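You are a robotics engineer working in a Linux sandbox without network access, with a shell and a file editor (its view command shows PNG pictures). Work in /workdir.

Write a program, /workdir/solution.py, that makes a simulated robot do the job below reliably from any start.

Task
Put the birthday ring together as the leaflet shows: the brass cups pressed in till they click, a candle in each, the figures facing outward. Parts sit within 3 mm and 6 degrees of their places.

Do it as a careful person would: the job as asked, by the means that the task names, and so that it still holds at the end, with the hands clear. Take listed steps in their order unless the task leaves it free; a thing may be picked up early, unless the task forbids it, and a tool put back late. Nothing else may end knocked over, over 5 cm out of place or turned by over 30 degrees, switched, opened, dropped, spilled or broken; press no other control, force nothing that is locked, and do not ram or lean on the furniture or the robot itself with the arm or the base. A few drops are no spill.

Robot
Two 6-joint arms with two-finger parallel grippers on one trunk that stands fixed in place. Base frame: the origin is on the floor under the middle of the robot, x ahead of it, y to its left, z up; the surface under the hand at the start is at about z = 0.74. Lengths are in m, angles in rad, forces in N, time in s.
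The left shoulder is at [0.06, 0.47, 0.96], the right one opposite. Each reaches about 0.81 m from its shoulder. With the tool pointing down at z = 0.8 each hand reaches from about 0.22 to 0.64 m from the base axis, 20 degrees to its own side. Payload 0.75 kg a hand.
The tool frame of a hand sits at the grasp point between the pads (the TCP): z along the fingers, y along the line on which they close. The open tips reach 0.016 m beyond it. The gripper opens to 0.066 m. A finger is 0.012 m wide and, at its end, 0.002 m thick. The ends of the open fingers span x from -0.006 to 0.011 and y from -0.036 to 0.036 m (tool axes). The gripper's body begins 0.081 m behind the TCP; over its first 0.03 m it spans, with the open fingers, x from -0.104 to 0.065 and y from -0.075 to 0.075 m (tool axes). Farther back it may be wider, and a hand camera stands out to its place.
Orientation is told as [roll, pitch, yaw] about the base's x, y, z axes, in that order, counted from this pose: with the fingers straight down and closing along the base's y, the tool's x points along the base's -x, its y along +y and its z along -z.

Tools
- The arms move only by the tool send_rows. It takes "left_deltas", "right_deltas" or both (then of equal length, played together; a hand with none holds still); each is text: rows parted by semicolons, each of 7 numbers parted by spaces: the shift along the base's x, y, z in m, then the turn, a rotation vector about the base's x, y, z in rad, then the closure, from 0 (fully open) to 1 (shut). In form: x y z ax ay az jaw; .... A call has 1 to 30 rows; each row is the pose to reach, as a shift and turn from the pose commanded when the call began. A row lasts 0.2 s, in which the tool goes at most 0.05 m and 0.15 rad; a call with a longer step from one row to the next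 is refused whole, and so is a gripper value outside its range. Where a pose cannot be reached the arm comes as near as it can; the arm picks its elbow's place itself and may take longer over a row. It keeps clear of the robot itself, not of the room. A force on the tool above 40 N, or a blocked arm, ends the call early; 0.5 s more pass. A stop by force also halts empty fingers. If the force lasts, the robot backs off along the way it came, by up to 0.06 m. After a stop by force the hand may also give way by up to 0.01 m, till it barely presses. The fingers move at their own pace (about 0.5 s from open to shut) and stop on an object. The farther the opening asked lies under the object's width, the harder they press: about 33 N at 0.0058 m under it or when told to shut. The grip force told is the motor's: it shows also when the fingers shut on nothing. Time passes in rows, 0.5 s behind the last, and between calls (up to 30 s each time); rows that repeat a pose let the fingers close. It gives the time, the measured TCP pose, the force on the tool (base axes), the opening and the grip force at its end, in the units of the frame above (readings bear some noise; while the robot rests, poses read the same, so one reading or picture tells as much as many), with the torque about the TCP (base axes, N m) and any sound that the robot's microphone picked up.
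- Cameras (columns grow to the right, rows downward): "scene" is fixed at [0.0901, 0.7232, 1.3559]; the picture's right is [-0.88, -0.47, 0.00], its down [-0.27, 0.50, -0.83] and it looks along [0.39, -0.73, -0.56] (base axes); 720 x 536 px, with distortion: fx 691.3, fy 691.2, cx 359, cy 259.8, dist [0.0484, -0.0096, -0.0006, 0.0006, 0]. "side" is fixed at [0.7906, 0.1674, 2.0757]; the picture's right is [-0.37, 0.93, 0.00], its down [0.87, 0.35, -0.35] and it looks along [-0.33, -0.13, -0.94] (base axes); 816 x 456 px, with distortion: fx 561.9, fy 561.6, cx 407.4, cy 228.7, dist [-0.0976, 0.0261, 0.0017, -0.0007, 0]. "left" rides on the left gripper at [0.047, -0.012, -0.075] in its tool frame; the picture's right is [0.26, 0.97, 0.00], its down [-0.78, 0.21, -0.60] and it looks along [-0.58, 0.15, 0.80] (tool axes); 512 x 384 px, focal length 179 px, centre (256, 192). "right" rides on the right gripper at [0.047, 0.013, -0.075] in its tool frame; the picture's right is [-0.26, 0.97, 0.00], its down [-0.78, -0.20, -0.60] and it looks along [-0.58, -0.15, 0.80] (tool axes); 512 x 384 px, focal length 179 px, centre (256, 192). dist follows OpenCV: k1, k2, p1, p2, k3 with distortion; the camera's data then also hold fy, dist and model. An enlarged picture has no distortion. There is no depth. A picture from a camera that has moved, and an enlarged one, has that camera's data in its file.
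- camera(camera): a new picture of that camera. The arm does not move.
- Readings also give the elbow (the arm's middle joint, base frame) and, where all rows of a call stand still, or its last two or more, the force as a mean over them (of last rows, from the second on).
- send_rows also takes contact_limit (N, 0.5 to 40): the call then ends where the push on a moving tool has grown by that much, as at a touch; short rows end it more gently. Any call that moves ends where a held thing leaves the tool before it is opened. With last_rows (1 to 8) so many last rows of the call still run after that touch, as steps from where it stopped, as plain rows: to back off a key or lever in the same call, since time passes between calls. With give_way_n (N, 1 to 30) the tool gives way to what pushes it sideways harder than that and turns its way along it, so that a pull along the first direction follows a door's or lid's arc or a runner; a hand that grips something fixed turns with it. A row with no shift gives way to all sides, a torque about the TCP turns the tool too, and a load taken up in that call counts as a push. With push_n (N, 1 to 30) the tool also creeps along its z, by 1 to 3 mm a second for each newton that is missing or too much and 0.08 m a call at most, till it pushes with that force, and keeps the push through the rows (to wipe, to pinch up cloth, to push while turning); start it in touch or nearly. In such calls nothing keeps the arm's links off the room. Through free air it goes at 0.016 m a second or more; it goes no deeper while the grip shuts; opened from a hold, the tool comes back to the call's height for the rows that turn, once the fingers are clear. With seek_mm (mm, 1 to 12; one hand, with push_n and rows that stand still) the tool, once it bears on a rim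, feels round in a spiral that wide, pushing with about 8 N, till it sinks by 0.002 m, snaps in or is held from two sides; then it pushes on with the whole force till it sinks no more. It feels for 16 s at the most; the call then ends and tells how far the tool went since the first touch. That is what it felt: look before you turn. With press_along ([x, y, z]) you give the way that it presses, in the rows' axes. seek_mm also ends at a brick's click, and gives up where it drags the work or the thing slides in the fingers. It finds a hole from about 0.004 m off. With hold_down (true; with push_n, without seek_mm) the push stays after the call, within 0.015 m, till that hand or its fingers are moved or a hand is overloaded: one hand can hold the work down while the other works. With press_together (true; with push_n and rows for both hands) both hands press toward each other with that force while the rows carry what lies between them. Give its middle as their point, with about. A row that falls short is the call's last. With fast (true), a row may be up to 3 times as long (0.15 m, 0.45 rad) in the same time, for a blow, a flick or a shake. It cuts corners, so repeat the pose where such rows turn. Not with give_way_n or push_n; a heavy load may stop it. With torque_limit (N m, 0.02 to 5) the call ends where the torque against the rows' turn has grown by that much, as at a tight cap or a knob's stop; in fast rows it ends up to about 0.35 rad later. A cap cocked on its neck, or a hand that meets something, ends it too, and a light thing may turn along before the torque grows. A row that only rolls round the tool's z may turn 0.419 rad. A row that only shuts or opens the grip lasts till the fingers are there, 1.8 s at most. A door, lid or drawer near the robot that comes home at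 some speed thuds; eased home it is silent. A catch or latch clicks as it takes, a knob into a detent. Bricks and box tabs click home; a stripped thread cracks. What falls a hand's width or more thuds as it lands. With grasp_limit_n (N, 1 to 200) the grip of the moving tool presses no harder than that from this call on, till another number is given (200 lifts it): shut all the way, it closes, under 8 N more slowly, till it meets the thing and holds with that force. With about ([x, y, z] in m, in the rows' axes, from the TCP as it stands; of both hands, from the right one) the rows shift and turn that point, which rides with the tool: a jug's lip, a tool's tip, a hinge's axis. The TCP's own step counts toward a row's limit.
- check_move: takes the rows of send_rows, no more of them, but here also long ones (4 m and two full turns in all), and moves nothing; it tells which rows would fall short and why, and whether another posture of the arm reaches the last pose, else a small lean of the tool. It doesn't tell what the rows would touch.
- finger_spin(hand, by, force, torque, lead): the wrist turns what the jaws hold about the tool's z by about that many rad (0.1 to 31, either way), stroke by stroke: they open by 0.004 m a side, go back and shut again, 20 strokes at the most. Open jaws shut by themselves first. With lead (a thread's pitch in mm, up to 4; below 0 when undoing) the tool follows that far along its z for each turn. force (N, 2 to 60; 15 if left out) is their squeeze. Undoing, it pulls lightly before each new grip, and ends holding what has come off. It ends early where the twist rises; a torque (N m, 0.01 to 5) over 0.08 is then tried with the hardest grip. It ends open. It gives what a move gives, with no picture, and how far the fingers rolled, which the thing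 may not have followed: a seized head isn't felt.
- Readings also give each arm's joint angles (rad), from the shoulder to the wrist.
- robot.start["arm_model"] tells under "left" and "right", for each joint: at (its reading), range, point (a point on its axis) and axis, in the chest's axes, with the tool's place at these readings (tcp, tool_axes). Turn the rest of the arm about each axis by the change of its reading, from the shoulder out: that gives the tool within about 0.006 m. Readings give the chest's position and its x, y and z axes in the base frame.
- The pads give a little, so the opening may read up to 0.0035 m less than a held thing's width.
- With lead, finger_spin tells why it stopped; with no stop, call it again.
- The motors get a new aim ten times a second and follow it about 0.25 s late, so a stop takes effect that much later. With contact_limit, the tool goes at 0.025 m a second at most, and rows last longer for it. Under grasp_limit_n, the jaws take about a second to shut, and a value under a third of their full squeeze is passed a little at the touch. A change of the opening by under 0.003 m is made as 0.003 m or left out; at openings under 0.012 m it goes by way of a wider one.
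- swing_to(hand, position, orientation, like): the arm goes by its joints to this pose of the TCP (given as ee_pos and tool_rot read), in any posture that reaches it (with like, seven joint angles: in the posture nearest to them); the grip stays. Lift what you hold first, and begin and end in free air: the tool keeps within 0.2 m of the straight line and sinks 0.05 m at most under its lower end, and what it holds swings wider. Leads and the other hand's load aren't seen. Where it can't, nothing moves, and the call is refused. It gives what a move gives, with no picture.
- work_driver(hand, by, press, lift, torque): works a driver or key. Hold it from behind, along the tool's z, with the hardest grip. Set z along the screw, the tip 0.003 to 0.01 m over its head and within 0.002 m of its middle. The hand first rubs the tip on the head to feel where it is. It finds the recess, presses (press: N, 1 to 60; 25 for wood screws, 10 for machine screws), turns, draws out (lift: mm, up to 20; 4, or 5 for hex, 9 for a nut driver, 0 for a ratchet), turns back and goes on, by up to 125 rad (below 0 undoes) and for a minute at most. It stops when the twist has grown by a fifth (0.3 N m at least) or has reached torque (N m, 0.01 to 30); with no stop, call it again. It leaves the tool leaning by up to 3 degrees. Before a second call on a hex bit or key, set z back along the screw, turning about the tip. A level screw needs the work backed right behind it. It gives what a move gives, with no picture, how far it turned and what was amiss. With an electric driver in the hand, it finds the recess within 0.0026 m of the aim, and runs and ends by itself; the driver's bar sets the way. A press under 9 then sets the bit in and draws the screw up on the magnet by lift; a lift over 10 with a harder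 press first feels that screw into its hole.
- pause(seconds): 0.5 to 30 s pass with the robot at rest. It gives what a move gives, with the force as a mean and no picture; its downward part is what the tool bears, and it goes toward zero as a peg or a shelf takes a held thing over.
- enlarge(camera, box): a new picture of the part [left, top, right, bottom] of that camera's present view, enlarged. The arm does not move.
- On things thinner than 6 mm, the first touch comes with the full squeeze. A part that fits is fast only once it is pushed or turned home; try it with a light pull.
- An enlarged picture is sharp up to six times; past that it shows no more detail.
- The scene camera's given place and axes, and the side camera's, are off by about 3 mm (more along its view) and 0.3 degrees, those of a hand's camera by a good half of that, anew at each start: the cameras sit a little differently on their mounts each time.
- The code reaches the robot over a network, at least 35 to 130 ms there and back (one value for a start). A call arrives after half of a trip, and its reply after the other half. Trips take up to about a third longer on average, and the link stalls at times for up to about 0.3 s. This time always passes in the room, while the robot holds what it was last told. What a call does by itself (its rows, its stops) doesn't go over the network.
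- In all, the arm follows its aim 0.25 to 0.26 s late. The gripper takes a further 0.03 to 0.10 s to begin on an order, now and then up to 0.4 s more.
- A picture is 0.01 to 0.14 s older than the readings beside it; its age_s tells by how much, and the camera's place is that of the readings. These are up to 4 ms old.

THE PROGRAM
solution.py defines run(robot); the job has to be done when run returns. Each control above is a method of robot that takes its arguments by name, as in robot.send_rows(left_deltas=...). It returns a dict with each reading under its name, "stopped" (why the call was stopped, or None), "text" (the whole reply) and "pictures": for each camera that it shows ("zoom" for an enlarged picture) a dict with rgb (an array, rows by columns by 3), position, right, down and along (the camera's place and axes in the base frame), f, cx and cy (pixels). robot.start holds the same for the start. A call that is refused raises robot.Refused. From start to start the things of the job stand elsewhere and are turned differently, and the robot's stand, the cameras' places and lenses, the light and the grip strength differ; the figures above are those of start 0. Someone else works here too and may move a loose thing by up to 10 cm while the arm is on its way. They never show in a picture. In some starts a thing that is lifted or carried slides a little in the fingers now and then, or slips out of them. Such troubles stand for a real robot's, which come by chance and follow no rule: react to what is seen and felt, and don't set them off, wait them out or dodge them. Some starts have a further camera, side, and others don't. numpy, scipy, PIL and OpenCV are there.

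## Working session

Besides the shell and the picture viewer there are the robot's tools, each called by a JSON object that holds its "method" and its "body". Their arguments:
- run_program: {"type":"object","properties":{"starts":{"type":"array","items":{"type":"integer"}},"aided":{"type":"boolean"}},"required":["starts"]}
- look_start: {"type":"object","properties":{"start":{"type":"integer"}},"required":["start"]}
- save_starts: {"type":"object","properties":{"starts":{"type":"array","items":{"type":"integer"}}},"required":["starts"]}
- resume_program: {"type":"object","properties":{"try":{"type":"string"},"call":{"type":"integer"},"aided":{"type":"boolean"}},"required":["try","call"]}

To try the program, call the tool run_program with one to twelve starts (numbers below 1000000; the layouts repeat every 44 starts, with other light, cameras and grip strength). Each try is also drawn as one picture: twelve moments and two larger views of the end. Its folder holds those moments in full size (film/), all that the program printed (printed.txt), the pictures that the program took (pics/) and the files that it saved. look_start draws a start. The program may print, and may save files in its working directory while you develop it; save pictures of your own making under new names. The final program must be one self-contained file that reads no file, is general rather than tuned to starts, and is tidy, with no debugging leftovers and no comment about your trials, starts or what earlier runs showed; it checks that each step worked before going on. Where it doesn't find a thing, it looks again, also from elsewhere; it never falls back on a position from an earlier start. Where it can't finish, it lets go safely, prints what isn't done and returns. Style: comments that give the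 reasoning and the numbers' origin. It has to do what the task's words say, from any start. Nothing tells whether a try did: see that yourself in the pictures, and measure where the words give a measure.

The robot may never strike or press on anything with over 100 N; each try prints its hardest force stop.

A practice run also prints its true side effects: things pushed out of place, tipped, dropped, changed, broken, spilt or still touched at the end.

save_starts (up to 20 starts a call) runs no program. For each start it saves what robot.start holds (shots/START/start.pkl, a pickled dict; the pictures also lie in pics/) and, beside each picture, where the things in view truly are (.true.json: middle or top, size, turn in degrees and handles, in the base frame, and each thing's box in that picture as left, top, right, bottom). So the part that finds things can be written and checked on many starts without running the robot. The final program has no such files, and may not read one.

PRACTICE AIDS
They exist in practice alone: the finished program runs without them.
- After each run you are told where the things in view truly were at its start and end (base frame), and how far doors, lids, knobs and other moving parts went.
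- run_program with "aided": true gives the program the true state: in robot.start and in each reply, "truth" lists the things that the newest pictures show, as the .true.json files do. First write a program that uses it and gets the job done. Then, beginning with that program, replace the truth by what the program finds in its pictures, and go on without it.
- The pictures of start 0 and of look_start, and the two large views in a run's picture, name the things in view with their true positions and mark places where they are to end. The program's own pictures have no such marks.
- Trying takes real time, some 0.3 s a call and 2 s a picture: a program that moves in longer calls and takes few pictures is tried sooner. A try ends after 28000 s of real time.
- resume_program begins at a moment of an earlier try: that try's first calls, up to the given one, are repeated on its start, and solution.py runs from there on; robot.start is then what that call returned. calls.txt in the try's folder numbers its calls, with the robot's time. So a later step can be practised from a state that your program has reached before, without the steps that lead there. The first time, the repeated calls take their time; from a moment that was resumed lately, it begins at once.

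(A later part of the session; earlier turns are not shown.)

```bash
cd /workdir && cat src/d_arm.py; cat /tmp/w/ends.py
```

```text
from c_vision import *


# ---------------------------------------------------------------- the arms
# Link lengths, joint ranges and the camera's mount are those of robot.start["arm_model"] and of
# the robot's description. The left arm is the mirror image of the right one.

UPPER_ARM, FOREARM, WRIST = 0.30585, 0.300, 0.1997
ELBOW_CRANK = 0.19595              # the upper arm's own bend
MOUNT = pose(np.array([[-0.2560, -0.7758, -0.5767], [0.9667, -0.2055, -0.1527],
                       [0.0, -0.5966, 0.8025]]), (0.0472, 0.01245, -0.0755))
# Inside the joints' ranges, and clear of a straight elbow or wrist: with the elbow under 0.75 rad
# its friction alone reads as nearly the 40 N that stop a move.
LOWEST = np.array([-1.3, -1.0, 0.75, -2.2, 0.3, -2.98])
HIGHEST = np.array([2.0, 1.18, 2.7, 2.2, 2.14, 2.98])
EASY_ELBOW = 0.9                   # bent this far, the elbow's friction reads as 30 N at the most
# Friction keeps each joint this far behind its aim (rad), and the arm hangs this far under it,
# with the wrist 0.45 m out. At the shoulder both grow with the reach, by the second row a metre.
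DRAG = np.array([[2.5, 21.0, 10.0, 2.5, 5.5, 4.0], [0, 24.0, 0, 0, 0, 0]]) * 1e-3
SAG = np.array([[0.0, 23.0, 6.0, 0.0, 0.5, 0.0], [0, 53.0, 0, 0, 0, 0]]) * 1e-3
# The torque with which each joint follows its aim (N m per rad), from its lag under a push. The
# elbow's friction bears half of what comes on it, so it counts as twice as stiff as it is.
STIFFNESS = np.array([43.0, 265.0, 450.0, 24.0, 45.0, 10.0])


class Trouble(Exception):
    """A step did not go as planned; the text says how."""


class Arm:
    """One arm. Poses are true ones, as far as errors holds what its readings get wrong."""

    def __init__(self, robot, name):
        self.robot, self.name = robot, name
        self.side = 1 if name == "right" else -1
        self.shoulder = np.array([0.06, -0.47 * self.side, 0.96])
        mirror = np.diag([1.0, self.side, 1.0, 1.0])
        self.mount = mirror @ MOUNT @ np.diag([self.side, 1.0, 1.0, 1.0])
        self.calibrate(np.zeros(18))
        self.drag, self.sag = DRAG.copy(), SAG.copy()
        self.white = np.ones(3, np.float32)
        self.jaw, self.clicked = 0.0, False
        self.frame = robot.start["pictures"][name]     # a whole picture, for the camera's lens
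        self.read(robot.start)
        self.aim, self.stop = self.q, None

    def calibrate(self, errors):
        """Errors: six of the joints' zeros, six of the shoulder's pose, six of the camera's."""
        self.errors = errors
        self.base = nudged(pose(None, self.shoulder), errors[6:12]) @ pose(None, -self.shoulder)
        self.eye = nudged(self.mount, errors[12:])

    def reading(self, q):
        """The tool's pose that the robot reads, or is told, at these joint angles."""
        waist = rot_z(self.side * q[0])
        forearm = waist @ rot_y(q[1] + q[2])
        R = forearm @ rot_z(self.side * q[3]) @ rot_y(q[4]) @ rot_z(self.side * q[5])
        elbow = self.shoulder + waist @ rot_y(q[1] + ELBOW_CRANK)[:, 2] * UPPER_ARM
        return pose(R, elbow + forearm[:, 2] * FOREARM + R[:, 2] * WRIST)

    def angles(self, T, elbow=ELBOW_CRANK):
        """The inverse of reading, elbow up; the wrist stays in the reach of this elbow angle."""
        x, y, z = (T[..., :3, 3] - T[..., :3, 2] * WRIST - self.shoulder).T
        reach = UPPER_ARM ** 2 + FOREARM ** 2 + 2 * UPPER_ARM * FOREARM * np.cos(elbow - ELBOW_CRANK)
        waist, out = np.arctan2(y, x), np.minimum(np.hypot(x, y), np.sqrt(np.abs(reach - z ** 2)))
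        cosine = (out ** 2 + z ** 2 - UPPER_ARM ** 2 - FOREARM ** 2) / (2 * UPPER_ARM * FOREARM)
        bend = np.arccos(np.clip(cosine, -1, 1))
        rise = np.arctan2(out, z) - np.arctan2(FOREARM * np.sin(bend), UPPER_ARM + FOREARM * np.cos(bend))
        M = rot_y(-rise - bend) @ rot_z(-waist) @ T[..., :3, :3]
        return np.stack([self.side * waist, rise - ELBOW_CRANK, bend + ELBOW_CRANK,
                         self.side * np.arctan2(M[..., 1, 2], M[..., 0, 2]),
                         np.arccos(np.clip(M[..., 2, 2], -1, 1)),
                         self.side * np.arctan2(M[..., 2, 1], -M[..., 2, 0])], -1)

    def tool(self, q):
        return self.base @ self.reading(q + self.errors[:6])

    def joints(self, T, elbow=0.5):
        q = self.angles(inverse(self.base) @ T, elbow + self.errors[2]) - self.errors[:6]
        q[..., 5] = wrap(q[..., 5])
        return q

    def reaches(self, T, margin=0.0):
        q = self.joints(T)
        return ((q >= LOWEST + margin) & (q <= HIGHEST - margin)).all(-1)

    @property
    def T(self):
        return self.tool(self.q)

    def read(self, reply):
        # The pose is told in finer steps than the joints are, so the joints are taken from it.
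        roll, pitch, yaw = reply[self.name + "_tool_rot"]
        self.q = self.angles(pose(rot_z(yaw) @ rot_y(pitch) @ rot_x(roll) @ DOWN,
                                  reply[self.name + "_ee_pos"]))
        self.width = reply[self.name + "_gripper_width"]
        self.clicked |= any(sound in str(reply.get("heard")) for sound in ("snap", "click"))
        self.reply = reply

    def swing(self, q):
        """Aim at these joint angles in absolute terms, which rows, being relative, cannot do."""
        T = self.reading(q)
        R = T[:3, :3] @ DOWN
        angles = [np.arctan2(R[2, 1], R[2, 2]), -np.arcsin(R[2, 0]), np.arctan2(R[1, 0], R[0, 0])]
        with contextlib.suppress(self.robot.Refused):
            self.read(self.robot.swing_to(hand=self.name, position=T[:3, 3].tolist(),
                                          orientation=[float(a) for a in angles],
                                          like=np.insert(q, 2, 0.0).tolist()))
            self.aim = self.q if self.reply["stopped"] else q

    def play(self, aims):
        """Send the joints through these aims. Returns whether they ran without a stop."""
        steps = []
        for aim in aims:
            last = steps[-1] if steps else self.aim
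            step = difference(self.reading(aim), self.reading(last))
            count = int(max(norm(step[:3]) / 0.036, norm(step[3:]) / 0.12)) + 1
            steps += [last + (aim - last) * (i + 1) / count for i in range(count)]
        for first in range(0, len(steps), 24):
            chunk, origin = steps[first:first + 24], self.reading(self.aim)
            rows = "; ".join(" ".join(f"{v:.5f}" for v in (*difference(self.reading(q), origin), self.jaw))
                             for q in chunk)
            self.read(self.robot.send_rows(**{self.name + "_deltas": rows}))
            short = "out of reach" in self.reply["text"]
            self.aim, self.stop = chunk[-1], self.reply["stopped"] or "a row fell short" * short
            if self.stop:
                # A stop leaves the aim near where the arm has got to; it is set anew.
                self.aim = self.q
                self.swing(self.aim_for(np.zeros(6)))
                return False
        return True

    def lag(self, q, way):
        """How far each joint's aim is from it while it turns this way (1 or -1) or rests (0)."""
        out = UPPER_ARM * np.sin(q[1] + ELBOW_CRANK) + FOREARM * np.sin(q[1] + q[2])
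        return np.array([1, out - 0.45]) @ (way * self.drag - self.sag)

    def follow(self, path):
        """Move the joints along a path, aiming ahead of it by what their friction holds back."""
        path = np.array(path)
        moves = np.diff(np.vstack([self.q, path]), axis=0)
        way, travelled, aims = np.zeros(6), np.zeros(6), []
        for q, move in zip(path, moves):
            # A joint turns about only for more than the 1.5 mrad step of its encoder.
            travelled = np.where(move * travelled < 0, move, travelled + move)
            way = np.where(np.abs(travelled) > 1.2e-3, np.sign(travelled), way)
            aims.append(q + self.lag(q, way))
        # The slack is taken up first, so that all joints set off together.
        first = path[min(2, len(path) - 1)] - self.q
        if not self.play([self.q + self.lag(self.q, np.sign(first) * (np.abs(first) > 1.2e-3))] + aims):
            return False
        # Each arm has its own friction, which is learnt a little from every move.
        more = np.clip(self.aim - self.q - self.lag(self.q, way), -DRAG[0], DRAG[0]) * np.abs(way)
        self.drag[0] += 0.12 * more * way
        self.sag[0] -= 0.12 * more
        return True

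    def line(self, start, end, step=0.02, elbow=0.5):
        """Joint angles along a straight line between two poses, as near as the arm reaches."""
        whole = difference(end, start)
        count = int(max(norm(whole[:3]) / step, norm(whole[3:]) / 0.1)) + 1
        poses = np.array([nudged(start, whole * (i + 1) / count) for i in range(count)])
        return list(np.clip(self.joints(poses, elbow), LOWEST - 0.08, HIGHEST + 0.04))

    def upward(self, T, height, step=0.02):
        """A line straight up, but drawn in by some millimetres where it would stretch the elbow."""
        return self.line(T, shifted(T, UP * height), step, min(self.joints(T)[2], EASY_ELBOW))

    def glide(self, T, step=0.02):
        return self.follow(self.line(self.T, T, step))

    def lift(self, height):
        return self.follow(self.upward(self.T, height, 0.006))

    def slopes(self, point):
        """How a point of the tool moves, and how the tool turns, with each joint."""
        at = pose(None, point)
        return np.array([difference(self.tool(self.q + step) @ at, self.T @ at)
                         for step in np.eye(6) * 1e-5]).T / 1e-5

    def aim_for(self, step):
        """The aim for a small step; joints that are to stay aim at the middle of their slack."""
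        return self.q + step + self.lag(self.q, np.sign(step))

    def nudge(self, step, still=()):
        """A correction. A joint that rests further behind its aim than expected has that much more
        friction, so the step is added to that aim. The joints named as still keep theirs."""
        aim = self.aim_for(step)
        aim = np.where((self.aim + step - aim) * step > 0, self.aim + step, aim)
        aim[list(still)] = self.aim[list(still)]
        return self.play([aim])

    def relax(self):
        return self.play([self.aim_for(np.zeros(6))])

    def dip(self, T, point, span=0.0, height=7 * MM):
        """Lower a point of the tool through where it is at the pose T, true to about 0.7 mm.

        Joints that set off together stick and slip by a millimetre or two. So the waist and the
        elbow line up a little higher, and the shoulder alone goes down. A feature that spans some
        length has to be turned right as well.
        """
        hover = self.joints(T)
        hover[1] += height / self.slopes(point)[2, 1]
        if not self.follow(list(np.linspace(self.q, hover, 5)[1:])):
            return False
        at, used = pose(None, point), [0, 1, 2, 5][:3 + (span > 0)]
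        for nudges_left in range(7, -1, -1):
            J, miss = self.slopes(point), difference(T @ at, self.T @ at)
            left = miss - J[:, 1] * miss[2] / J[2, 1]
            if norm(left[:2]) + span * abs(left[5]) < 0.6 * MM + span * 0.004 or not nudges_left:
                break
            step = np.zeros(6)
            step[used] = np.linalg.solve(J[np.ix_(used, used)], miss[used])
            if not self.nudge(step * (np.abs(step) > [0.0005, 0, 0.001, 0, 0, 0.002]), still=[1, 3, 4]):
                return False
        aim = self.aim_for(np.eye(6)[1] * (miss[2] - 3 * MM) / J[2, 1])
        return self.play([(self.aim + aim) / 2, aim])

    def sink(self, depth):
        """Go straight down, giving way sideways, till something bears the tool or by this depth.

        The arm gives 0.3 mm a newton near its shoulder and 1.2 mm far out; no step presses with
        more than 11 N.
        """
        floor = self.T[2, 3] - depth
        stride = min(8 * MM, 11 * (self.slopes(np.zeros(3))[2] ** 2 / STIFFNESS).sum())
        while self.T[2, 3] > floor:
            before = self.T
            step = self.joints(shifted(before, -UP * stride)) - self.q
            aim = self.aim_for(step * [0, 1, 0, 0, 0, 0]) + step * [1, 0, 1, 1, 1, 1]
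            if not self.play([aim - step / 2, aim]):
                return False
            if before[2, 3] - self.T[2, 3] < 0.375 * stride:
                break
        return True

    def press(self, point, force):
        """Press a point of the tool straight down with a force, and ease off again."""
        step = self.slopes(point)[:3].T @ (-UP * force) / STIFFNESS
        touch = self.aim_for(step * [0, 1, 0, 0, 0, 0]) - step * [0, 1, 0, 0, 0, 0]
        self.play([touch + step * share for share in (0.2, 0.4, 0.6, 0.8, 1, 1, 1, 1, 0.5, 0)])

    def set_jaw(self, width):
        self.jaw = float(np.clip(1 - width / OPEN, 0, 1))
        return self.play([self.aim])

    def picture(self, box):
        return self.robot.enlarge(camera=self.name, box=[int(v) for v in box])["pictures"]["zoom"]

    def wide_view(self):
        """The upper half of the camera's view, which the fingers leave free, at twice the size."""
        left, right = self.picture((0, 0, 256, 192)), self.picture((256, 0, 512, 192))
        return HandView(self, dict(left, rgb=np.hstack([left["rgb"], right["rgb"]])))

    def close_view(self, points, border=12 * MM):
        """A picture enlarged, by four times at most, to what lies round these points."""
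        local = apply(inverse(self.T @ self.eye), points)
        depth = np.maximum(local[:, 2:], 0.03)
        f, centre, size = self.frame["f"], [self.frame["cx"], self.frame["cy"]], np.array([512, 384])
        low = np.clip(((local[:, :2] - border) / depth * f).min(0) + centre, 0, size)
        high = np.clip(((local[:, :2] + border) / depth * f).max(0) + centre, 0, size)
        extent = np.ceil(128 * max(((high - low) / size).max(), 0.25)) * np.array([4, 3])
        corner = np.clip(np.rint((low + high - extent) / 2), 0, size - extent)
        return HandView(self, self.picture((*corner, *(corner + extent))))


def evenly(start, end):
    """Joint angles that go evenly from start to end."""
    count = int((np.abs(end - start) / [0.05, 0.05, 0.05, 0.09, 0.09, 0.09]).max()) + 1
    return list(np.linspace(start, end, count + 1)[1:])


class HandView(View):
    """A picture from a hand's camera, in which the fingers hide their part."""

    def __init__(self, arm, picture):
        super().__init__(picture, arm.white)
        self.arm, self.q, self.width = arm, arm.q, arm.width
        self.place()

    def place(self):
        """Put the camera where the arm's calibration has it."""
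        tool = self.arm.tool(self.q)
        self.T = tool @ self.arm.eye
        fingers = self.draw(finger_solids(self.width), tool)
        self.hidden = cv2.dilate(fingers, np.ones((2 * int(self.f / 90) + 1,) * 2, np.uint8))

    @property
    def tool(self):
        """The tool's pose that goes with the camera's, which a fit may have corrected."""
        return self.T @ inverse(self.arm.eye)


def tool_axes(yaw, lean=0.0, toward=0.0):
    """Fingers down with the camera behind them as seen along yaw, then leant to point toward."""
    return turn(lean * np.array([np.sin(toward), -np.cos(toward), 0])) @ rot_z(yaw) @ DOWN
import numpy as np
# blue green yellow red (x y yaw) | five candles (x y) | heart flower five (x y yaw), mm and degrees, from the run's reply
D={220:"358 -78 179 433 -6 -92 362 69 -1 286 -2 89|326 -80 434 -38 437 26 330 73 284 29|283 -33 111 389 -80 22 393 71 156",
222:"274 -35 149 375 -9 -121 350 92 -31 249 67 59|246 -20 361 -37 394 17 325 110 263 95|231 41 -98 300 -53 171 379 78 127",
223:"361 22 -1 285 -51 89 357 -126 179 433 -53 -91|392 24 283 -19 282 -83 389 -128 435 -85|436 -22 111 329 25 20 326 -128 -24",
224:"393 -92 -147 418 11 -59 317 35 33 292 -68 121|368 -111 436 -15 404 40 289 20 274 -42|306 -96 144 421 -77 55 342 54 -169",
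225:"275 52 89 346 -23 179 422 49 -91 350 124 -1|273 84 315 -25 378 -26 425 81 382 126|319 126 22 271 20 111 424 17 66",
226:"385 3 -118 355 103 -28 254 72 61 285 -27 152|373 -26 384 91 328 119 237 46 256 -14|312 -43 -5 402 30 -96 268 101 -141",
227:"412 -155 -179 486 -81 -91 413 -8 1 338 -82 90|380 -158 488 -112 489 -49 381 -6 336 -50|336 -113 -68 443 -157 23 444 -5 158",
228:"244 82 62 276 -17 152 375 13 -118 344 113 -28|257 112 247 -4 303 -34 392 40 373 101|318 129 -6 227 56 -96 363 -15 39",
229:"396 -47 -120 369 54 -30 268 27 60 295 -74 150|383 -76 398 41 343 72 250 1 267 -61|321 -92 -7 414 -21 83 281 56 -142",
231:"285 -7 91 359 -80 -179 433 -5 -90 358 68 1|282 24 328 -83 391 -81 435 27 390 72|326 70 -156 283 -39 -67 435 -36 68",
233:"331 -8 92 409 -78 -176 479 1 -88 402 70 4|328 23 378 -82 440 -78 481 33 433 75|370 71 26 330 -40 115 483 -30 70",
234:"362 3 28 333 -97 119 433 -127 -152 463 -28 -62|390 20 316 -70 345 -126 462 -114 481 -54|451 1 -39 333 -9 -130 406 -144 6"}
w=lambda a,m=360:(a+m/2)%m-m/2
for s,t in D.items():
    q,c,f=[np.array(x.split(),float) for x in t.split('|')]; q=q.reshape(4,3); c=c.reshape(5,2); f=f.reshape(3,3)
    m=q[:,:2].mean(0); y0=q[0,2]+w(q[:,2]-q[0,2]-90*np.arange(4)).mean()
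    at=lambda r,a:m+r*np.array([np.cos(np.radians(y0+90+a)),np.sin(np.radians(y0+90+a))])
    d=[np.hypot(*(q[i,:2]-at(73.8,90*i))) for i in range(4)]+[min(np.hypot(*(p-at(82,a))) for p in c) for a in (-22.5,67.5,112.5,202.5,247.5)]
    d+=[np.hypot(*(p[:2]-at(82,a))) for p,a in zip(f,(292.5,22.5,157.5))]
    a=list(w(q[:,2]-y0-90*np.arange(4)))+[w(f[0,2]-y0-292.5,180),w(f[1,2]-y0-22.5,180),w(f[2,2]-y0-337.5)]
    print(s,'worst %.1f mm, %.1f deg'%(max(d),np.abs(a).max()))
print('in the frame of the blue quarter / of the quarter before')
R=lambda a:np.array([[np.cos(a),-np.sin(a)],[np.sin(a),np.cos(a)]])
for s,t in D.items():
    q,c,f=[np.array(x.split(),float) for x in t.split('|')]; q=q.reshape(4,3); c=c.reshape(5,2); f=f.reshape(3,3)
    holes=np.array([[c[0],f[1,:2]],[c[1],c[2]],[f[2,:2],c[3]],[c[4],f[0,:2]]]); P=[]
    for i in range(4):
        d=holes[i,0]-holes[i,1]; y=np.radians(q[i,2]+w(np.degrees(np.arctan2(d[1],d[0]))-q[i,2])/2)
        P.append((np.mean([q[i,:2]+R(y)@[0,2],holes[i,0]-R(y)@[31.4,0],holes[i,1]+R(y)@[31.4,0]],0),y))
    def err(i,j):
        k=R(np.pi/2*(j-i)); e=[]
        for p in ([31.4,0],[0,0],[-31.4,0]):
            e.append(np.hypot(*(R(-P[i][1])@(P[j][0]+R(P[j][1])@p-P[i][0])-(k@(np.array(p)+[0,75.8])-[0,75.8]))))
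        return e
    print(s,'%.1f'%max(max(err(0,j)) for j in (1,2,3)),' '.join('%.1f'%err(i,(i+1)%4)[1] for i in range(4)),'skew %.1f'%np.mean([w(np.degrees(P[i+1][1]-P[i][1])-90)*(-1)**i for i in range(3)]))
```

```bash
cd /workdir && python3 /tmp/w/ends.py; cat src/a_geometry.py src/b_shapes.py
```

```text
220 worst 1.1 mm, 0.8 deg
222 worst 1.2 mm, 0.5 deg
223 worst 1.2 mm, 1.5 deg
224 worst 2.2 mm, 1.5 deg
225 worst 1.1 mm, 0.5 deg
226 worst 1.6 mm, 0.8 deg
227 worst 1.4 mm, 1.2 deg
228 worst 1.2 mm, 0.5 deg
229 worst 1.4 mm, 0.5 deg
231 worst 2.0 mm, 0.8 deg
233 worst 2.3 mm, 1.0 deg
234 worst 1.9 mm, 0.8 deg
in the frame of the blue quarter / of the quarter before
220 2.8 1.7 1.5 0.5 1.1 skew -0.8
222 1.0 1.0 0.2 0.7 0.7 skew -0.1
223 1.3 1.2 0.1 1.6 0.6 skew -0.3
224 4.9 3.3 2.2 3.2 1.4 skew -2.2
225 1.0 0.3 1.0 0.5 1.9 skew 0.3
226 1.8 0.8 1.8 2.7 1.6 skew 1.3
227 3.5 2.2 2.3 2.4 0.2 skew -1.6
228 1.8 1.8 0.3 0.4 1.4 skew 0.1
229 1.7 1.2 1.2 1.2 0.7 skew -0.1
231 1.4 0.4 1.8 1.3 1.4 skew 1.1
233 4.8 2.4 2.2 2.6 2.1 skew 1.9
234 2.8 1.9 0.6 0.5 1.9 skew 0.3
import contextlib
import itertools

import cv2
import numpy as np
from scipy import ndimage

MM = 1e-3
DEG = np.pi / 180
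TABLE = 0.74                       # height of the table top, as the task gives it
UP = np.array([0.0, 0.0, 1.0])
DOWN = np.diag([-1.0, 1.0, -1.0])  # tool axes with the fingers straight down


# ---------------------------------------------------------------- poses

def turn(vector):
    """Rotation matrix of a rotation vector."""
    return cv2.Rodrigues(np.asarray(vector, float))[0]


def turn_vector(R):
    """Rotation vector of a rotation matrix."""
    axis = 0.5 * np.array([R[2, 1] - R[1, 2], R[0, 2] - R[2, 0], R[1, 0] - R[0, 1]])
    sine, cosine = np.linalg.norm(axis), 0.5 * (np.trace(R) - 1)
    if cosine < -0.99:
        return cv2.Rodrigues(np.ascontiguousarray(R))[0].ravel()
    return axis * (np.arctan2(sine, cosine) / sine if sine > 1e-12 else 1.0)


def rotation(angle, i, j):
    """Rotations from axis i toward axis j, for one angle or an array of them."""
    R = np.tile(np.eye(3), np.shape(angle) + (1, 1))
    R[..., i, i] = R[..., j, j] = np.cos(angle)
    R[..., j, i], R[..., i, j] = np.sin(angle), -np.sin(angle)
    return R


def rot_x(angle):
    return rotation(angle, 1, 2)


def rot_y(angle):
    return rotation(angle, 2, 0)


def rot_z(angle):
    return rotation(angle, 0, 1)


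def pose(R=None, p=(0, 0, 0)):
    T = np.eye(4)
    if R is not None:
        T[:3, :3] = R
    T[:3, 3] = p
    return T


def inverse(T):
    return pose(T[:3, :3].T, -T[:3, :3].T @ T[:3, 3])


def apply(T, points):
    if T.ndim > 2:
        return points @ T[:, :3, :3].swapaxes(1, 2) + T[:, None, :3, 3]
    return np.asarray(points) @ T[:3, :3].T + T[:3, 3]


def shifted(T, shift):
    return pose(T[:3, :3], T[:3, 3] + shift)


def nudged(T, step):
    """T moved by a shift and a turn about its own origin, both in base axes."""
    return pose(turn(step[3:]) @ T[:3, :3], T[:3, 3] + step[:3])


def difference(T, origin):
    """The step for which nudged(origin, step) is T."""
    return np.r_[T[:3, 3] - origin[:3, 3], turn_vector(T[:3, :3] @ origin[:3, :3].T)]


def flat(x, y, yaw=0.0, z=TABLE):
    return pose(rot_z(yaw), (x, y, z))


def yaw_of(T):
    return np.arctan2(T[1, 0], T[0, 0])


def lean_of(T):
    """Angle between a thing's own z axis and the vertical."""
    return np.arccos(np.clip(T[2, 2], -1, 1))


def wrap(angle):
    return (angle + np.pi) % (2 * np.pi) - np.pi


def unit(v):
    return v / np.maximum(np.linalg.norm(v, axis=-1, keepdims=True), 1e-12)


def norm(v):
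    return np.linalg.norm(v, axis=-1)


def cross(a, b):
    return np.stack([a[..., 1] * b[..., 2] - a[..., 2] * b[..., 1],
                     a[..., 2] * b[..., 0] - a[..., 0] * b[..., 2],
                     a[..., 0] * b[..., 1] - a[..., 1] * b[..., 0]], -1)


def aligning(a, b):
    """The smallest rotation that takes the direction a to the direction b."""
    axis = cross(a, b)
    return turn(unit(axis) * np.arctan2(norm(axis), a @ b))
from a_geometry import *


# ---------------------------------------------------------------- shapes of the parts
# All sizes were measured in enlarged pictures of the parts. A part's origin lies under its
# middle, with z up. A quarter has y outward and its knob at +x; a figure's front faces -y.

class Solid:
    """A closed surface through a stack of rings, each running counter-clockwise."""

    def __init__(self, rings, colour):
        self.colour = colour
        self.rings = a = np.asarray(rings, float) * MM
        b = np.roll(a, -1, 1)
        self.quads = np.stack([a[:-1], b[:-1], b[1:], a[1:]], 2)
        caps = [np.broadcast_to(sign * cross(a[i], b[i]).sum(0), a[:1].shape)
                for i, sign in ((0, -1), (-1, 1))]
        self.normals = unit(np.concatenate([caps[0], cross(b[1:] - a[:-1], a[1:] - b[:-1]), caps[1]]))
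        self.middles = np.concatenate([a[:1], self.quads.mean(2), a[-1:]])

    def facing(self, eye):
        return ((eye - self.middles) * self.normals).sum(-1) > 0

    def contour(self, eye):
        """The edges between faces turned to the eye and faces turned away, solid on the left."""
        front = self.facing(eye)
        a, b = self.rings, np.roll(self.rings, -1, 1)
        above, below = front[1:] & ~front[:-1], front[:-1] & ~front[1:]
        side, before = front[1:-1], np.roll(front[1:-1], 1, 1)
        rising, falling = before & ~side, side & ~before
        return (np.concatenate([a[above], b[below], a[:-1][rising], a[1:][falling]]),
                np.concatenate([b[above], a[below], a[1:][rising], a[:-1][falling]]))


def arc(x, y, radius, start, end, count):
    angle = np.linspace(start, end, count) * DEG
    return np.c_[x + radius * np.cos(angle), y + radius * np.sin(angle)]


def lathe(profile, colour):
    circle = arc(0, 0, 1, 0, 360, 33)[:-1]
    return Solid([np.c_[circle * r, np.full(len(circle), z)] for r, z in profile], colour)


def plate(outline, colour):
    """A figure's plate: its outline in x and z, 12 mm thick."""
    x, z = np.asarray(outline, float).T
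    return Solid([np.c_[x, np.full(len(x), y), z] for y in (6.0, -6.0)], colour)


RING_RADIUS = 82 * MM              # the circle through the holes; the ring is 44 mm wide
RING_HEIGHT = 18 * MM
HOLES = np.array([[side * RING_RADIUS * np.sin(22.5 * DEG),
                   RING_RADIUS * (np.cos(22.5 * DEG) - 1), RING_HEIGHT] for side in (1, -1)])
HOLE_RADIUS = 8.25 * MM
CHAMFER = 0.8 * MM                 # on the upper edges of a quarter and of its holes
NEXT_QUARTER = pose(rot_z(np.pi / 2), (-RING_RADIUS, -RING_RADIUS, 0))
KNOB = (rot_z(45 * DEG) @ [82, -9, 0] - [0, 82, 0]) * MM
SOCKET = apply(NEXT_QUARTER, KNOB)


def quarter_outline(inset, gap=0.2, knob=7.5, neck=4.5, socket=8.0, slot=5.0, reach=9.0):
    """Outline in mm, drawn in the first quadrant round the ring's centre and then turned."""
    outer, inner, end = 104 - inset, 60 + inset, gap + inset
    knob, neck, socket, slot = knob - inset, neck - inset, socket + inset, slot + inset
    a, b = np.arcsin(end / outer) / DEG, np.arcsin(end / inner) / DEG
    k, s = np.arcsin(neck / knob) / DEG, np.arcsin(slot / socket) / DEG
    points = np.vstack([
        arc(0, 0, outer, a, 90 - a, 31), [[end, 82 + slot]],
        arc(reach, 82, socket, 180 - s, s - 180, 19), [[end, 82 - slot]],
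        arc(0, 0, inner, 90 - b, b, 23), [[82 - neck, end]],
        arc(82, -reach, knob, 90 + k, 450 - k, 19), [[82 + neck, end]]])
    return points @ rot_z(45 * DEG)[:2, :2].T - [0, 82]


def quarter_solids(colour):
    return [Solid([np.c_[o, np.full(len(o), z)] for o, z in
                   ((quarter_outline(0), 0), (quarter_outline(0), 17.2), (quarter_outline(0.8), 18))],
                  colour)]


def heart_outline():
    t = np.linspace(2.4, -2.4, 37)
    return np.c_[20.8 * np.sin(t) ** 3,
                 32.5 + 1.3 * (13 * np.cos(t) - 5 * np.cos(2 * t) - 2 * np.cos(3 * t) - np.cos(4 * t))]


def flower_outline():
    petals = [arc(12.7 * np.cos(a * DEG), 35.6 + 12.7 * np.sin(a * DEG), 8.7, a - 77, a + 77, 9)[:-1]
              for a in (-30, 30, 90, 150, 210)]
    return np.vstack(petals + [[[-8.5, 20.9], [-6.5, 17], [6.5, 17]]])


FIVE_OUTLINE = np.array([
    (7, 16.5), (10, 19.5), (12, 25), (12.5, 32), (12, 40), (10, 45.5), (7, 48), (3, 48.8), (0, 48.3),
    (-2.2, 46.5), (-2.2, 52.6), (11, 52.6), (11, 62), (-11.7, 62), (-12, 36.5), (-2.3, 36.5),
    (-2, 38.5), (0, 40.3), (2.2, 38), (2.2, 25.5), (0, 23.2), (-2.2, 25.5), (-2.3, 32), (-12.5, 32),
    (-12.3, 24), (-10.5, 19.5), (-7, 16.5)])
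# Turned parts are given by their radius at each height.
PEG = [(7, 0), (8, 1), (8, 11), (11, 11), (11, 14.5), (8, 17)]
CUP = [(7, 0), (8, 1), (8, 10), (10.5, 10), (12.5, 25)]
# How far each part goes into its hole, a candle into its cup, or a knob into its socket.
DEPTH = {"cup": 10 * MM, "candle": 15 * MM, "five": 11 * MM, "flower": 11 * MM, "heart": 11 * MM}
CUP_HEIGHT = 25 * MM
CUP_RIM, CUP_MOUTH, CUP_FLOOR = 12.5 * MM, 7.4 * MM, 6.3 * MM     # radii
CANDLE = [(5, 0), (6, 1.2), (6, 72), (2, 80)]

# A finger's cross-sections in the tool frame: z, x from and to, and y from and to beyond half
# the opening. They were fitted to the fingers' silhouettes in the hand cameras' pictures.
FINGER = np.array([(-72, -18, 17, 12, 27), (-58, -24, 20, 7.7, 28), (-50, -25, 29.5, 6.6, 25),
                   (-42, -22, 23.5, 5.2, 23), (-34, -17.5, 18.5, 4.1, 23), (0, -7.7, 12.7, 1.1, 7.1),
                   (16, -1, 7.3, 0.1, 1)])
OPEN = 66 * MM


def finger_solids(width, sections=FINGER):
    solids = []
    for side in (1, -1):
        rings = []
        for z, x0, x1, *across in sections:
            y0, y1 = sorted(side * (width / 2 / MM + y) for y in across)
            rings.append([(x0, y0, z), (x1, y0, z), (x1, y1, z), (x0, y1, z)])
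        solids.append(Solid(rings, "dark"))
    return solids


SOLIDS = {colour: quarter_solids(colour) for colour in ("blue", "green", "yellow", "red")}
SOLIDS.update(cup=[lathe(CUP, "brass")], candle=[lathe(CANDLE, "wax")],
              five=[plate(FIVE_OUTLINE, "purple"), lathe(PEG, "wood")],
              flower=[plate(flower_outline(), "orange"), lathe(PEG, "wood")],
              heart=[plate(heart_outline(), "pink"), lathe(PEG, "wood")],
              fingertips=finger_solids(OPEN, FINGER[-3:]))
QUARTERS = ("blue", "green", "yellow", "red")
FIGURES = ("five", "flower", "heart")
DEPTH.update(dict.fromkeys(QUARTERS, RING_HEIGHT))


def points_within(outline, spacing):
    """A grid of points (mm) that lie well inside an outline."""
    contour = np.asarray(outline, np.float32)
    steps = np.arange(-30, 31) * float(spacing)
    return np.array([(u, v) for u in steps for v in steps
                     if cv2.pointPolygonTest(contour, (u, v), True) > 1.5])


def core_points(kind):
    """Points inside the coloured body of a part."""
    if kind in QUARTERS:
        return np.insert(points_within(quarter_outline(0), 8), 2, 10, axis=1) * MM
    if kind == "candle":
        return np.outer(np.arange(15, 68, 4), UP) * MM
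    if kind == "cup":
        section = points_within(CUP + [(-r, z) for r, z in CUP[::-1]], 4)
        return np.vstack([np.insert(section, axis, 0, axis=1) for axis in (0, 1)]) * MM
    return np.insert(points_within(SOLIDS[kind][0].rings[0][:, ::2] / MM, 5), 1, 0, axis=1) * MM


def corners(kind):
    return np.vstack([solid.rings.reshape(-1, 3) for solid in SOLIDS[kind]])


def resting_poses(kind, on_ring=False):
    """The ways in which a part can rest on the table, upright first, or also on and in the ring."""
    tips = {"cup": (0, 80, 180), "candle": (0, 90)}.get(kind, (0,) if kind in QUARTERS else (0, 97, -97))
    poses = [pose(rot_x(tip * DEG)) for tip in tips]
    poses = [shifted(T, UP * (TABLE - apply(T, corners(kind))[:, 2].min())) for T in poses]
    if on_ring and kind not in QUARTERS:
        seat = RING_HEIGHT - DEPTH[kind] + (CUP_HEIGHT - DEPTH["cup"]) * (kind == "candle")
        poses += [shifted(T, UP * RING_HEIGHT) for T in poses] + [shifted(poses[0], UP * seat)]
    if kind == "candle":
        poses[0][2, 3] += 5 * MM   # in its rack a candle stands on 5 mm of wood
    return poses


COUNTS = dict.fromkeys(QUARTERS + FIGURES, 1) | {"cup": 5, "candle": 5}
CORES = {kind: core_points(kind) for kind in COUNTS}
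```

```bash
cd /workdir && cat src/g_room.py src/i_plan.py
```

```text
from f_table import *


# ---------------------------------------------------------------- room for the hands

MARGINS = np.array([1.5, 3, 5, 8, 12, 18]) * MM
# Front edge and top of the slab on which the arms stand. The top is taken 10 mm too high, since
# a sinking hand aims that far under itself and the robot will not aim into its own body.
DECK = (0.177, 0.843)
# The gripper's body as boxes in the right tool's frame (mm), measured in pictures of it: the
# fingers' rail, the camera, the second camera's case and the wrist.
BODY = [((-28, 28), (-75, 75), (-106, -81)), ((20, 65), (2, 24), (-88, -64)),
        ((-110, -25), (-22, 22), (-142, -95)), ((-30, 30), (-25, 25), (-200, -106))]


def spaced(low, high, step=8.0):
    return np.linspace(low, high, int(np.ceil((high - low) / step)) + 1)


def box_points(*spans):
    """Points on the faces of a box, closer together than a candle is thick."""
    points = np.stack(np.meshgrid(*(spaced(*span) for span in spans)), -1).reshape(-1, 3)
    return points[((points == points.min(0)) | (points == points.max(0))).any(1)]


BODY_POINTS = np.vstack([box_points(*box) for box in BODY]) * MM


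def finger_points(width):
    points = []
    for z in spaced(FINGER[0, 0], FINGER[-1, 0], 5.5):
        x0, x1, y0, y1 = (np.interp(z, FINGER[:, 0], column) for column in FINGER.T[1:])
        points.append(box_points((x0, x1), (y0, y1), (z, z)) * MM + [0, width / 2, 0])
    return np.vstack(points + [p * [1, -1, 1] for p in points])


def hand_points(arm, width):
    return np.vstack([finger_points(width), BODY_POINTS * [1, arm.side, 1]])


def part_points(kind):
    return np.vstack([corners(kind)[::2], CORES[kind]])


class Room:
    """Heights of all that stands on the table, one map for each margin by which it is grown.

    Everything counts as solid down to the table, so a pose that is clear can be reached from above.
    """

    ORIGIN, SHAPE, PIXEL = np.array([0.0, -0.75]), (640, 1000), 1.5 * MM

    def __init__(self, cylinders=np.zeros((0, 4)), base=None, deck=DECK[1]):
        self.maps = np.zeros((len(MARGINS), *self.SHAPE), np.float32)
        cylinders = cylinders[np.argsort(cylinders[:, 3])]
        centres = np.rint((cylinders[:, :2] - self.ORIGIN) / self.PIXEL * 8).astype(int).tolist()
        for heights, margin in zip(self.maps, MARGINS):
            for (row, column), (_, _, radius, top) in zip(centres, cylinders):
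                cv2.circle(heights, (column, row), int((radius + margin) / self.PIXEL * 8),
                           top + margin, -1, shift=3)
            rows = int((DECK[0] + margin) / self.PIXEL) + 1
            heights[:rows] = np.maximum(heights[:rows], deck + margin)
        if base is not None:
            np.maximum(self.maps, base.maps, out=self.maps)

    def tightened(self):
        """The room with 3 mm off every side of every thing, which is about what the maps overstate."""
        room = Room()
        room.maps = ndimage.grey_erosion(self.maps, (1, 5, 5))
        return room

    def clearance(self, points):
        """The widest margin that a set of points keeps, for each of several sets; 0 if none."""
        cells = np.rint((points[..., :2] - self.ORIGIN) / self.PIXEL).astype(int)
        rows, cols = np.moveaxis(np.clip(cells, 0, np.array(self.SHAPE) - 1), -1, 0)
        clear = [(points[..., 2] > heights[rows, cols]).all(-1) for heights in self.maps]
        return np.r_[0, MARGINS][np.sum(clear, 0)]


def fixed_room(table):
    """The room that the racks, other people's things, the leaflet and the robot's deck leave."""
    cylinders = [table.columns]
    if table.leaflet is not None:
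        u, v = np.meshgrid(spaced(-LEAFLET_SIZE[0] / 2, LEAFLET_SIZE[0] / 2, 4 * MM),
                           spaced(0, LEAFLET_SIZE[1], 8 * MM))
        face = apply(table.leaflet, np.c_[u.ravel(), v.ravel(), np.zeros(u.size)])
        cylinders.append(np.insert(face, 2, 3 * MM, axis=1))
    return Room(np.vstack(cylinders))


# ---------------------------------------------------------------- grips

PINCH = np.array([2.5, 0.0, 8.0]) * MM     # where the pads press, in the tool frame


class Grip:
    """A way to hold a part: the tool's pose in the part's frame, with the width that it pinches."""

    def __init__(self, point, yaw, lean, width, cost=0.0, back=0.0):
        R = rot_z(yaw) @ rot_y(lean * DEG) @ DOWN
        self.T = pose(R, np.asarray(point) * MM - R @ PINCH - R[:, 2] * back * MM)
        self.width, self.lean = width * MM, lean
        # A leaning hand hides more of the work, and its errors grow.
        self.cost = cost + (min(abs(lean), 70) / 20) ** 2

    def opening(self, skew=0.0):
        """7 mm to spare on each side, and more for the ends of a part that stands askew."""
        return min(self.width + (14 + 42 * abs(np.sin(skew))) * MM, OPEN)

    def tool(self, T, skew=0.0):
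        """The tool's poses for a part at the poses T, turned by skew about the upright through the pinch."""
        tools = T @ self.T
        turned = pose(rot_z(skew)) @ tools
        turned[..., :3, 3] += ((tools - turned) @ np.r_[PINCH, 1])[..., :3]
        return turned


def grips_of(kind):
    """Grips lean only about the line on which the fingers close, so the pads stay flat on the part."""
    leans = (0, 8, -8, 16, -16, 24, -24, 32, -32, 40, -40)
    if kind in QUARTERS:
        return [Grip((82 * np.sin(at * DEG), 82 * np.cos(at * DEG) - 82, 11.5), yaw - at * DEG, lean, 44,
                     (at / 25) ** 2)
                for at in (0, 14, -14, 28, -28) for yaw in (0, np.pi) for lean in leans + (48, -48)]
    # The steep grips take a part that lies on its side. Up to 54 degrees they can also set it on
    # its foot; the others only move it to where those reach it.
    steep = tuple(side * lean for lean in (45, 54, 72, 90, 108, 126) for side in (1, -1))
    if kind == "cup":
        return ([Grip((0, 0, 24), 0, lean, 25) for lean in leans]
                + [Grip((0, 0, 23), 0, lean, 25) for lean in steep + (135, -135)])
    if kind == "candle":
        return ([Grip((0, 0, 55), 0, lean, 12) for lean in leans]
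                + [Grip((0, 0, 50), 0, lean, 12, back=6) for lean in steep])
    yaws = (0, np.pi) if kind == "five" else (0,)
    height, widest, across = {"five": (48, 36, 25), "flower": (42, 35.6, 39), "heart": (36, 37.5, 42)}[kind]
    return ([Grip((0, 0, height), yaw, lean, 12) for yaw in yaws for lean in leans + (48, -48)]
            + [Grip((0, 0, widest), yaw + np.pi / 2, lean, across, 3, back=5)
               for yaw in yaws for lean in steep + (0, 20, -20, 35, -35)])


GRIPS = {kind: grips_of(kind) for kind in COUNTS}


def twins(kind, T):
    """The poses in which a part looks as it does at T."""
    if kind in QUARTERS or kind == "five":
        return T[None]
    # Round parts are counted from a level y axis, along which fingers can close on a lying one.
    first = np.arctan2(-T[2, 1], -T[2, 0]) if kind not in FIGURES and abs(T[2, 2]) < 0.9 else 0.0
    angles = first + np.arange(0, 360, 180 if kind in FIGURES else 15) * DEG
    return np.array([T @ pose(rot_z(angle)) for angle in angles])


def grip_costs(arm, kind, T, room, skew=0.0):
    """For each grip of a part at T, what it costs this arm (inf: impossible) and the part's pose."""
    poses = twins(kind, T)
    costs, chosen = np.full(len(GRIPS[kind]), np.inf), [T] * len(GRIPS[kind])
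    shapes = {}
    for i, grip in enumerate(GRIPS[kind]):
        tools, opening = grip.tool(poses, skew), grip.opening(skew)
        raised = tools + pose(None, UP * 0.05) - np.eye(4)
        index = np.flatnonzero((np.abs(tools[:, 2, 1]) < 0.1) & (tools[:, 2, 2] < -np.cos(56 * DEG)))
        index = index[arm.reaches(tools[index], 0.03) & arm.reaches(raised[index], -0.06)]
        # The pads are 12 mm wide, so the wider the part, the less askew they can take it.
        if len(index) == 0 or abs(skew) > np.arctan(12 * MM / grip.width):
            continue
        if opening not in shapes:
            shapes[opening] = hand_points(arm, opening)
        points = apply(tools[index], shapes[opening])
        clearance = room.clearance(points) * (points[:, -len(BODY_POINTS):, 2].min(1) > TABLE + 6 * MM)
        q = arm.joints(tools[index])
        # Clearance counts most; then an elbow neither stretched nor folded, and a straight wrist.
        cost = ((9 * MM / np.maximum(clearance, 1e-6)) ** 2 + (np.maximum(1.15 - q[:, 2], 0) / 0.2) ** 2
                + (np.maximum(EASY_ELBOW - q[:, 2], 0) / 0.05) ** 2 + (np.maximum(q[:, 2] - 2.1, 0) / 0.3) ** 2
                + 0.5 * q[:, 3] ** 2 + 0.3 * (q[:, 5] / 2) ** 2)
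        if clearance.max() > 0:
            costs[i], chosen[i] = cost.min(), poses[index[cost.argmin()]]
    return costs, chosen
from h_world import *


# ---------------------------------------------------------------- planning

# What the leaflet shows in each quarter's two holes: first the one near its knob.
LEAFLET = {"blue": ("cup", "flower"), "green": ("cup", "cup"), "yellow": ("five", "cup"),
           "red": ("cup", "heart")}
MOVE_COST = 6.0                    # of one more pick and place, on the scale of the grips' costs


def quarter_places(ring):
    return [ring @ pose(rot_z(i * np.pi / 2)) @ pose(None, (0, RING_RADIUS, 0)) for i in range(4)]


def seat_in(hole, kind):
    """The pose of a cup or figure in a quarter's hole; a figure's front faces outward."""
    return pose(rot_z(np.pi + (22.5 if hole else -22.5) * DEG), HOLES[hole] - UP * DEPTH[kind])


def gap_between(a, b):
    """The least distance between two sets of upright cylinders, or between each of several a and b."""
    gaps = norm(a[..., :, None, :2] - b[:, :2]) - a[..., :, None, 2] - b[:, 2]
    return gaps.min((-1, -2), initial=1.0)


class Stand:
    """A pose at which a part rests, with what each grip costs each arm there."""

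    def __init__(self, world, kind, T, room, extra=0.0, skew=0.0):
        self.kind, self.T, self.skew = kind, T, skew
        costs, self.poses = zip(*(grip_costs(arm, kind, T, room, skew) for arm in world.arms))
        self.costs = np.array(costs) + np.array([grip.cost for grip in GRIPS[kind]]) / 2 + extra

    def to(self, other):
        return (self.costs + other.costs).min()


def picking_stands(world, thing, room):
    """The stands of a loose part. One that is hard to get at can be taken askew and set down nearer:
    each degree of skew brings a leaning hand's wrist up to 3 mm closer to its shoulder."""
    straight = Stand(world, thing.kind, thing.T, room)
    extras = {skew: MOVE_COST * (0.7 + (skew / 20) ** 2) for skew in (7, -7, 14, -14, 25, -25)}
    return [straight] + [Stand(world, thing.kind, thing.T, room, extra, skew * DEG)
                         for skew, extra in extras.items() if straight.costs.min() > extra + 2]


def pressing_room(room):
    """To press, the soft arm aims up to 5 cm lower still, and that too has to clear the deck."""
    return Room(base=room, deck=DECK[1] + 0.05)


def pressing_stand(world, T, room):
    """What it costs to press on a cup in each of its grips' poses; a leaning wrist gives way."""
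    return Stand(world, "cup", T, room, np.array([(grip.lean / 8) ** 2 for grip in GRIPS["cup"]]))


class Move:
    """The best single pick and place between two stands."""

    def __init__(self, world, start, end, final):
        i, j = np.unravel_index((start.costs + end.costs).argmin(), start.costs.shape)
        self.arm, self.grip, self.final = world.arms[i], GRIPS[start.kind][j], final
        self.start, self.end, self.skew = start.poses[i][j], end.poses[i][j], start.skew


def spare_places(world, thing, keep_out):
    """Poses on bare table, well apart from all else, at which a part can be put down for a while."""
    kind = thing.kind
    rests = resting_poses(kind)
    rests = rests[:1] if thing.T[2, 2] > 0.9 else [T for T in rests if T[2, 2] > -0.9]
    others = np.vstack([columns(*part) for part in world.known(thing)] + [keep_out] * (keep_out is not None))
    cells = world.table.cells[::5, ::5].reshape(-1, 2)
    reach = np.array([norm(cells - arm.shoulder[:2]) for arm in world.arms])
    keep = (reach.min(0) < 0.6) & (world.table.room_at(cells) > 25 * MM) & (cells[:, 0] > DECK[0] + 0.05)
    cells, reach = cells[keep], reach[:, keep]
    places = []
    for rest in rests:
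        is_round = kind in ("cup", "candle") and rest[2, 2] > 0.9
        if kind == "candle" and is_round:
            continue               # a candle is too slender to be left standing on the table
        for yaw in [0] if is_round else np.arange(0, 360, 45) * DEG:
            T = pose(rot_z(yaw)) @ rest
            shape = columns(kind, T)[::3 if kind in QUARTERS or T[2, 2] < 0.9 else 1]
            shapes = shape + np.pad(cells, ((0, 0), (0, 2)))[:, None]
            gap = np.minimum(gap_between(shapes, others),
                             (world.table.room_at(shapes[..., :2]) - shape[:, 2]).min(1))
            # Room to work in counts most, then being near the part and in reach of both arms.
            cost = ((0.025 / np.maximum(gap, 1e-6)) ** 2 + 2 * norm(cells - thing.T[:2, 3])
                    + 10 * np.maximum(reach - 0.54, 0).sum(0))
            cost[gap < 12 * MM] = np.inf
            for _ in range(10 if is_round else 3):
                if np.isfinite(cost.min(initial=np.inf)):
                    best = cells[cost.argmin()]
                    places.append(shifted(T, np.r_[best, 0]))
                    cost[norm(cells - best) < 0.07] = np.inf
    return places


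def plan_move(world, thing, goal, keep_out=None, tight=False):
    """The first move on the cheapest way to the goal, or None. With a cylinder to keep out of, the
    move is to a spare place outside it. In a tight pick the fingers may brush the part's neighbours."""
    aside = keep_out is not None
    room = world.room(thing)
    starts = picking_stands(world, thing, room.tightened() if tight else room)
    end = Stand(world, thing.kind, goal, room)
    direct = np.inf if aside else starts[0].to(end)
    if direct < 2 * MOVE_COST:
        return Move(world, starts[0], end, True)
    stands = [Stand(world, thing.kind, T, room) for T in spare_places(world, thing, keep_out)]
    # A part set aside has only to be out of the way, so a goal that is blocked now does not count.
    left = np.array([min(stand.to(end), 50 if aside else np.inf) for stand in stands])
    between = np.array([[a.to(b) for b in stands] for a in stands]) + MOVE_COST
    for _ in range(2 if stands else 0):
        left = np.minimum(left, (between + left).min(1))
    total = np.array([[start.to(stand) for stand in stands] for start in starts]) + MOVE_COST + left
    if total.min(initial=np.inf) < direct:
        i, j = np.unravel_index(total.argmin(), total.shape)
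        return Move(world, starts[i], stands[j], False)
    return Move(world, starts[0], end, True) if np.isfinite(direct) else None


def in_the_way(world, ring):
    """The loose parts that lie where the ring, or a quarter that comes before them, is to go."""
    places = [columns(kind, T)[::2] for kind, T in zip(QUARTERS, quarter_places(ring))]
    joined = len(world.ring)
    blocking = []
    for thing in world.things:
        shape = columns(thing.kind, thing.T)
        if thing.kind in QUARTERS:
            gaps = [gap_between(shape[::2], place) for place in places[joined:QUARTERS.index(thing.kind)]]
        else:
            gaps = norm(shape[:, :2] - ring[:2, 3]) - shape[:, 2] - 104 * MM
        if not thing.seated and min(gaps, default=1.0) < 12 * MM:
            blocking.append(thing)
    return blocking


def plan_ring(world):
    """Where to build the ring: on bare table, in easy reach, with few parts to clear away first."""
    cells = world.table.cells[::4, ::4].reshape(-1, 2)
    cells = cells[(world.table.room_at(cells) > 0.118) & (cells[:, 0] > DECK[0] + 0.13)]
    # Cups, candles and figures are set best with the hand upright, which it is to 0.55 m out.
    far = np.array([norm(cells - arm.shoulder[:2]) + RING_RADIUS for arm in world.arms])
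    candles = np.mean([thing.T[:3, 3] for thing in world.of_kind("candle")], 0)
    nearer = np.argmin([norm(candles - arm.shoulder) for arm in world.arms])
    effort = (np.maximum(far[nearer] - 0.55, 0) / 0.03) ** 2 + (np.maximum(far[1 - nearer] - 0.62, 0) / 0.04) ** 2
    rough = []
    for i in np.argsort(effort)[:120]:
        for yaw in np.arange(0, 360, 30) * DEG:
            ring = flat(*cells[i], yaw)
            rough.append((effort[i] + MOVE_COST * len(in_the_way(world, ring)), ring))
    rough.sort(key=lambda item: item[0])
    chosen = []
    for cost, ring in rough:
        if len(chosen) < 24 and all(norm(difference(ring, other) * [30, 30, 0, 0, 0, 2]) > 1 for _, other in chosen):
            chosen.append((cost, ring))
    starts = {thing: Stand(world, thing.kind, thing.T, world.room(thing))
              for thing in world.of_kind(*QUARTERS, *FIGURES)}
    room = pressing_room(world.fixed)

    def exact(cost, ring):
        places = dict(zip(QUARTERS, quarter_places(ring)))
        for kind, held in LEAFLET.items():
            for hole in np.flatnonzero(np.array(held) == "cup"):
                cost += min(pressing_stand(world, places[kind] @ seat_in(hole, "cup"), room).costs.min(), 20)
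        for thing, start in starts.items():
            goal = places.get(thing.kind)
            for kind, held in LEAFLET.items():
                if thing.kind in held:
                    goal = places[kind] @ seat_in(held.index(thing.kind), thing.kind)
            end = Stand(world, thing.kind, goal, world.fixed)
            cost += min(start.to(end), min(start.costs.min(), 20) + end.costs.min() + 1.5 * MOVE_COST)
        return cost

    return min(chosen, key=lambda item: exact(*item))[1] if chosen else None
```

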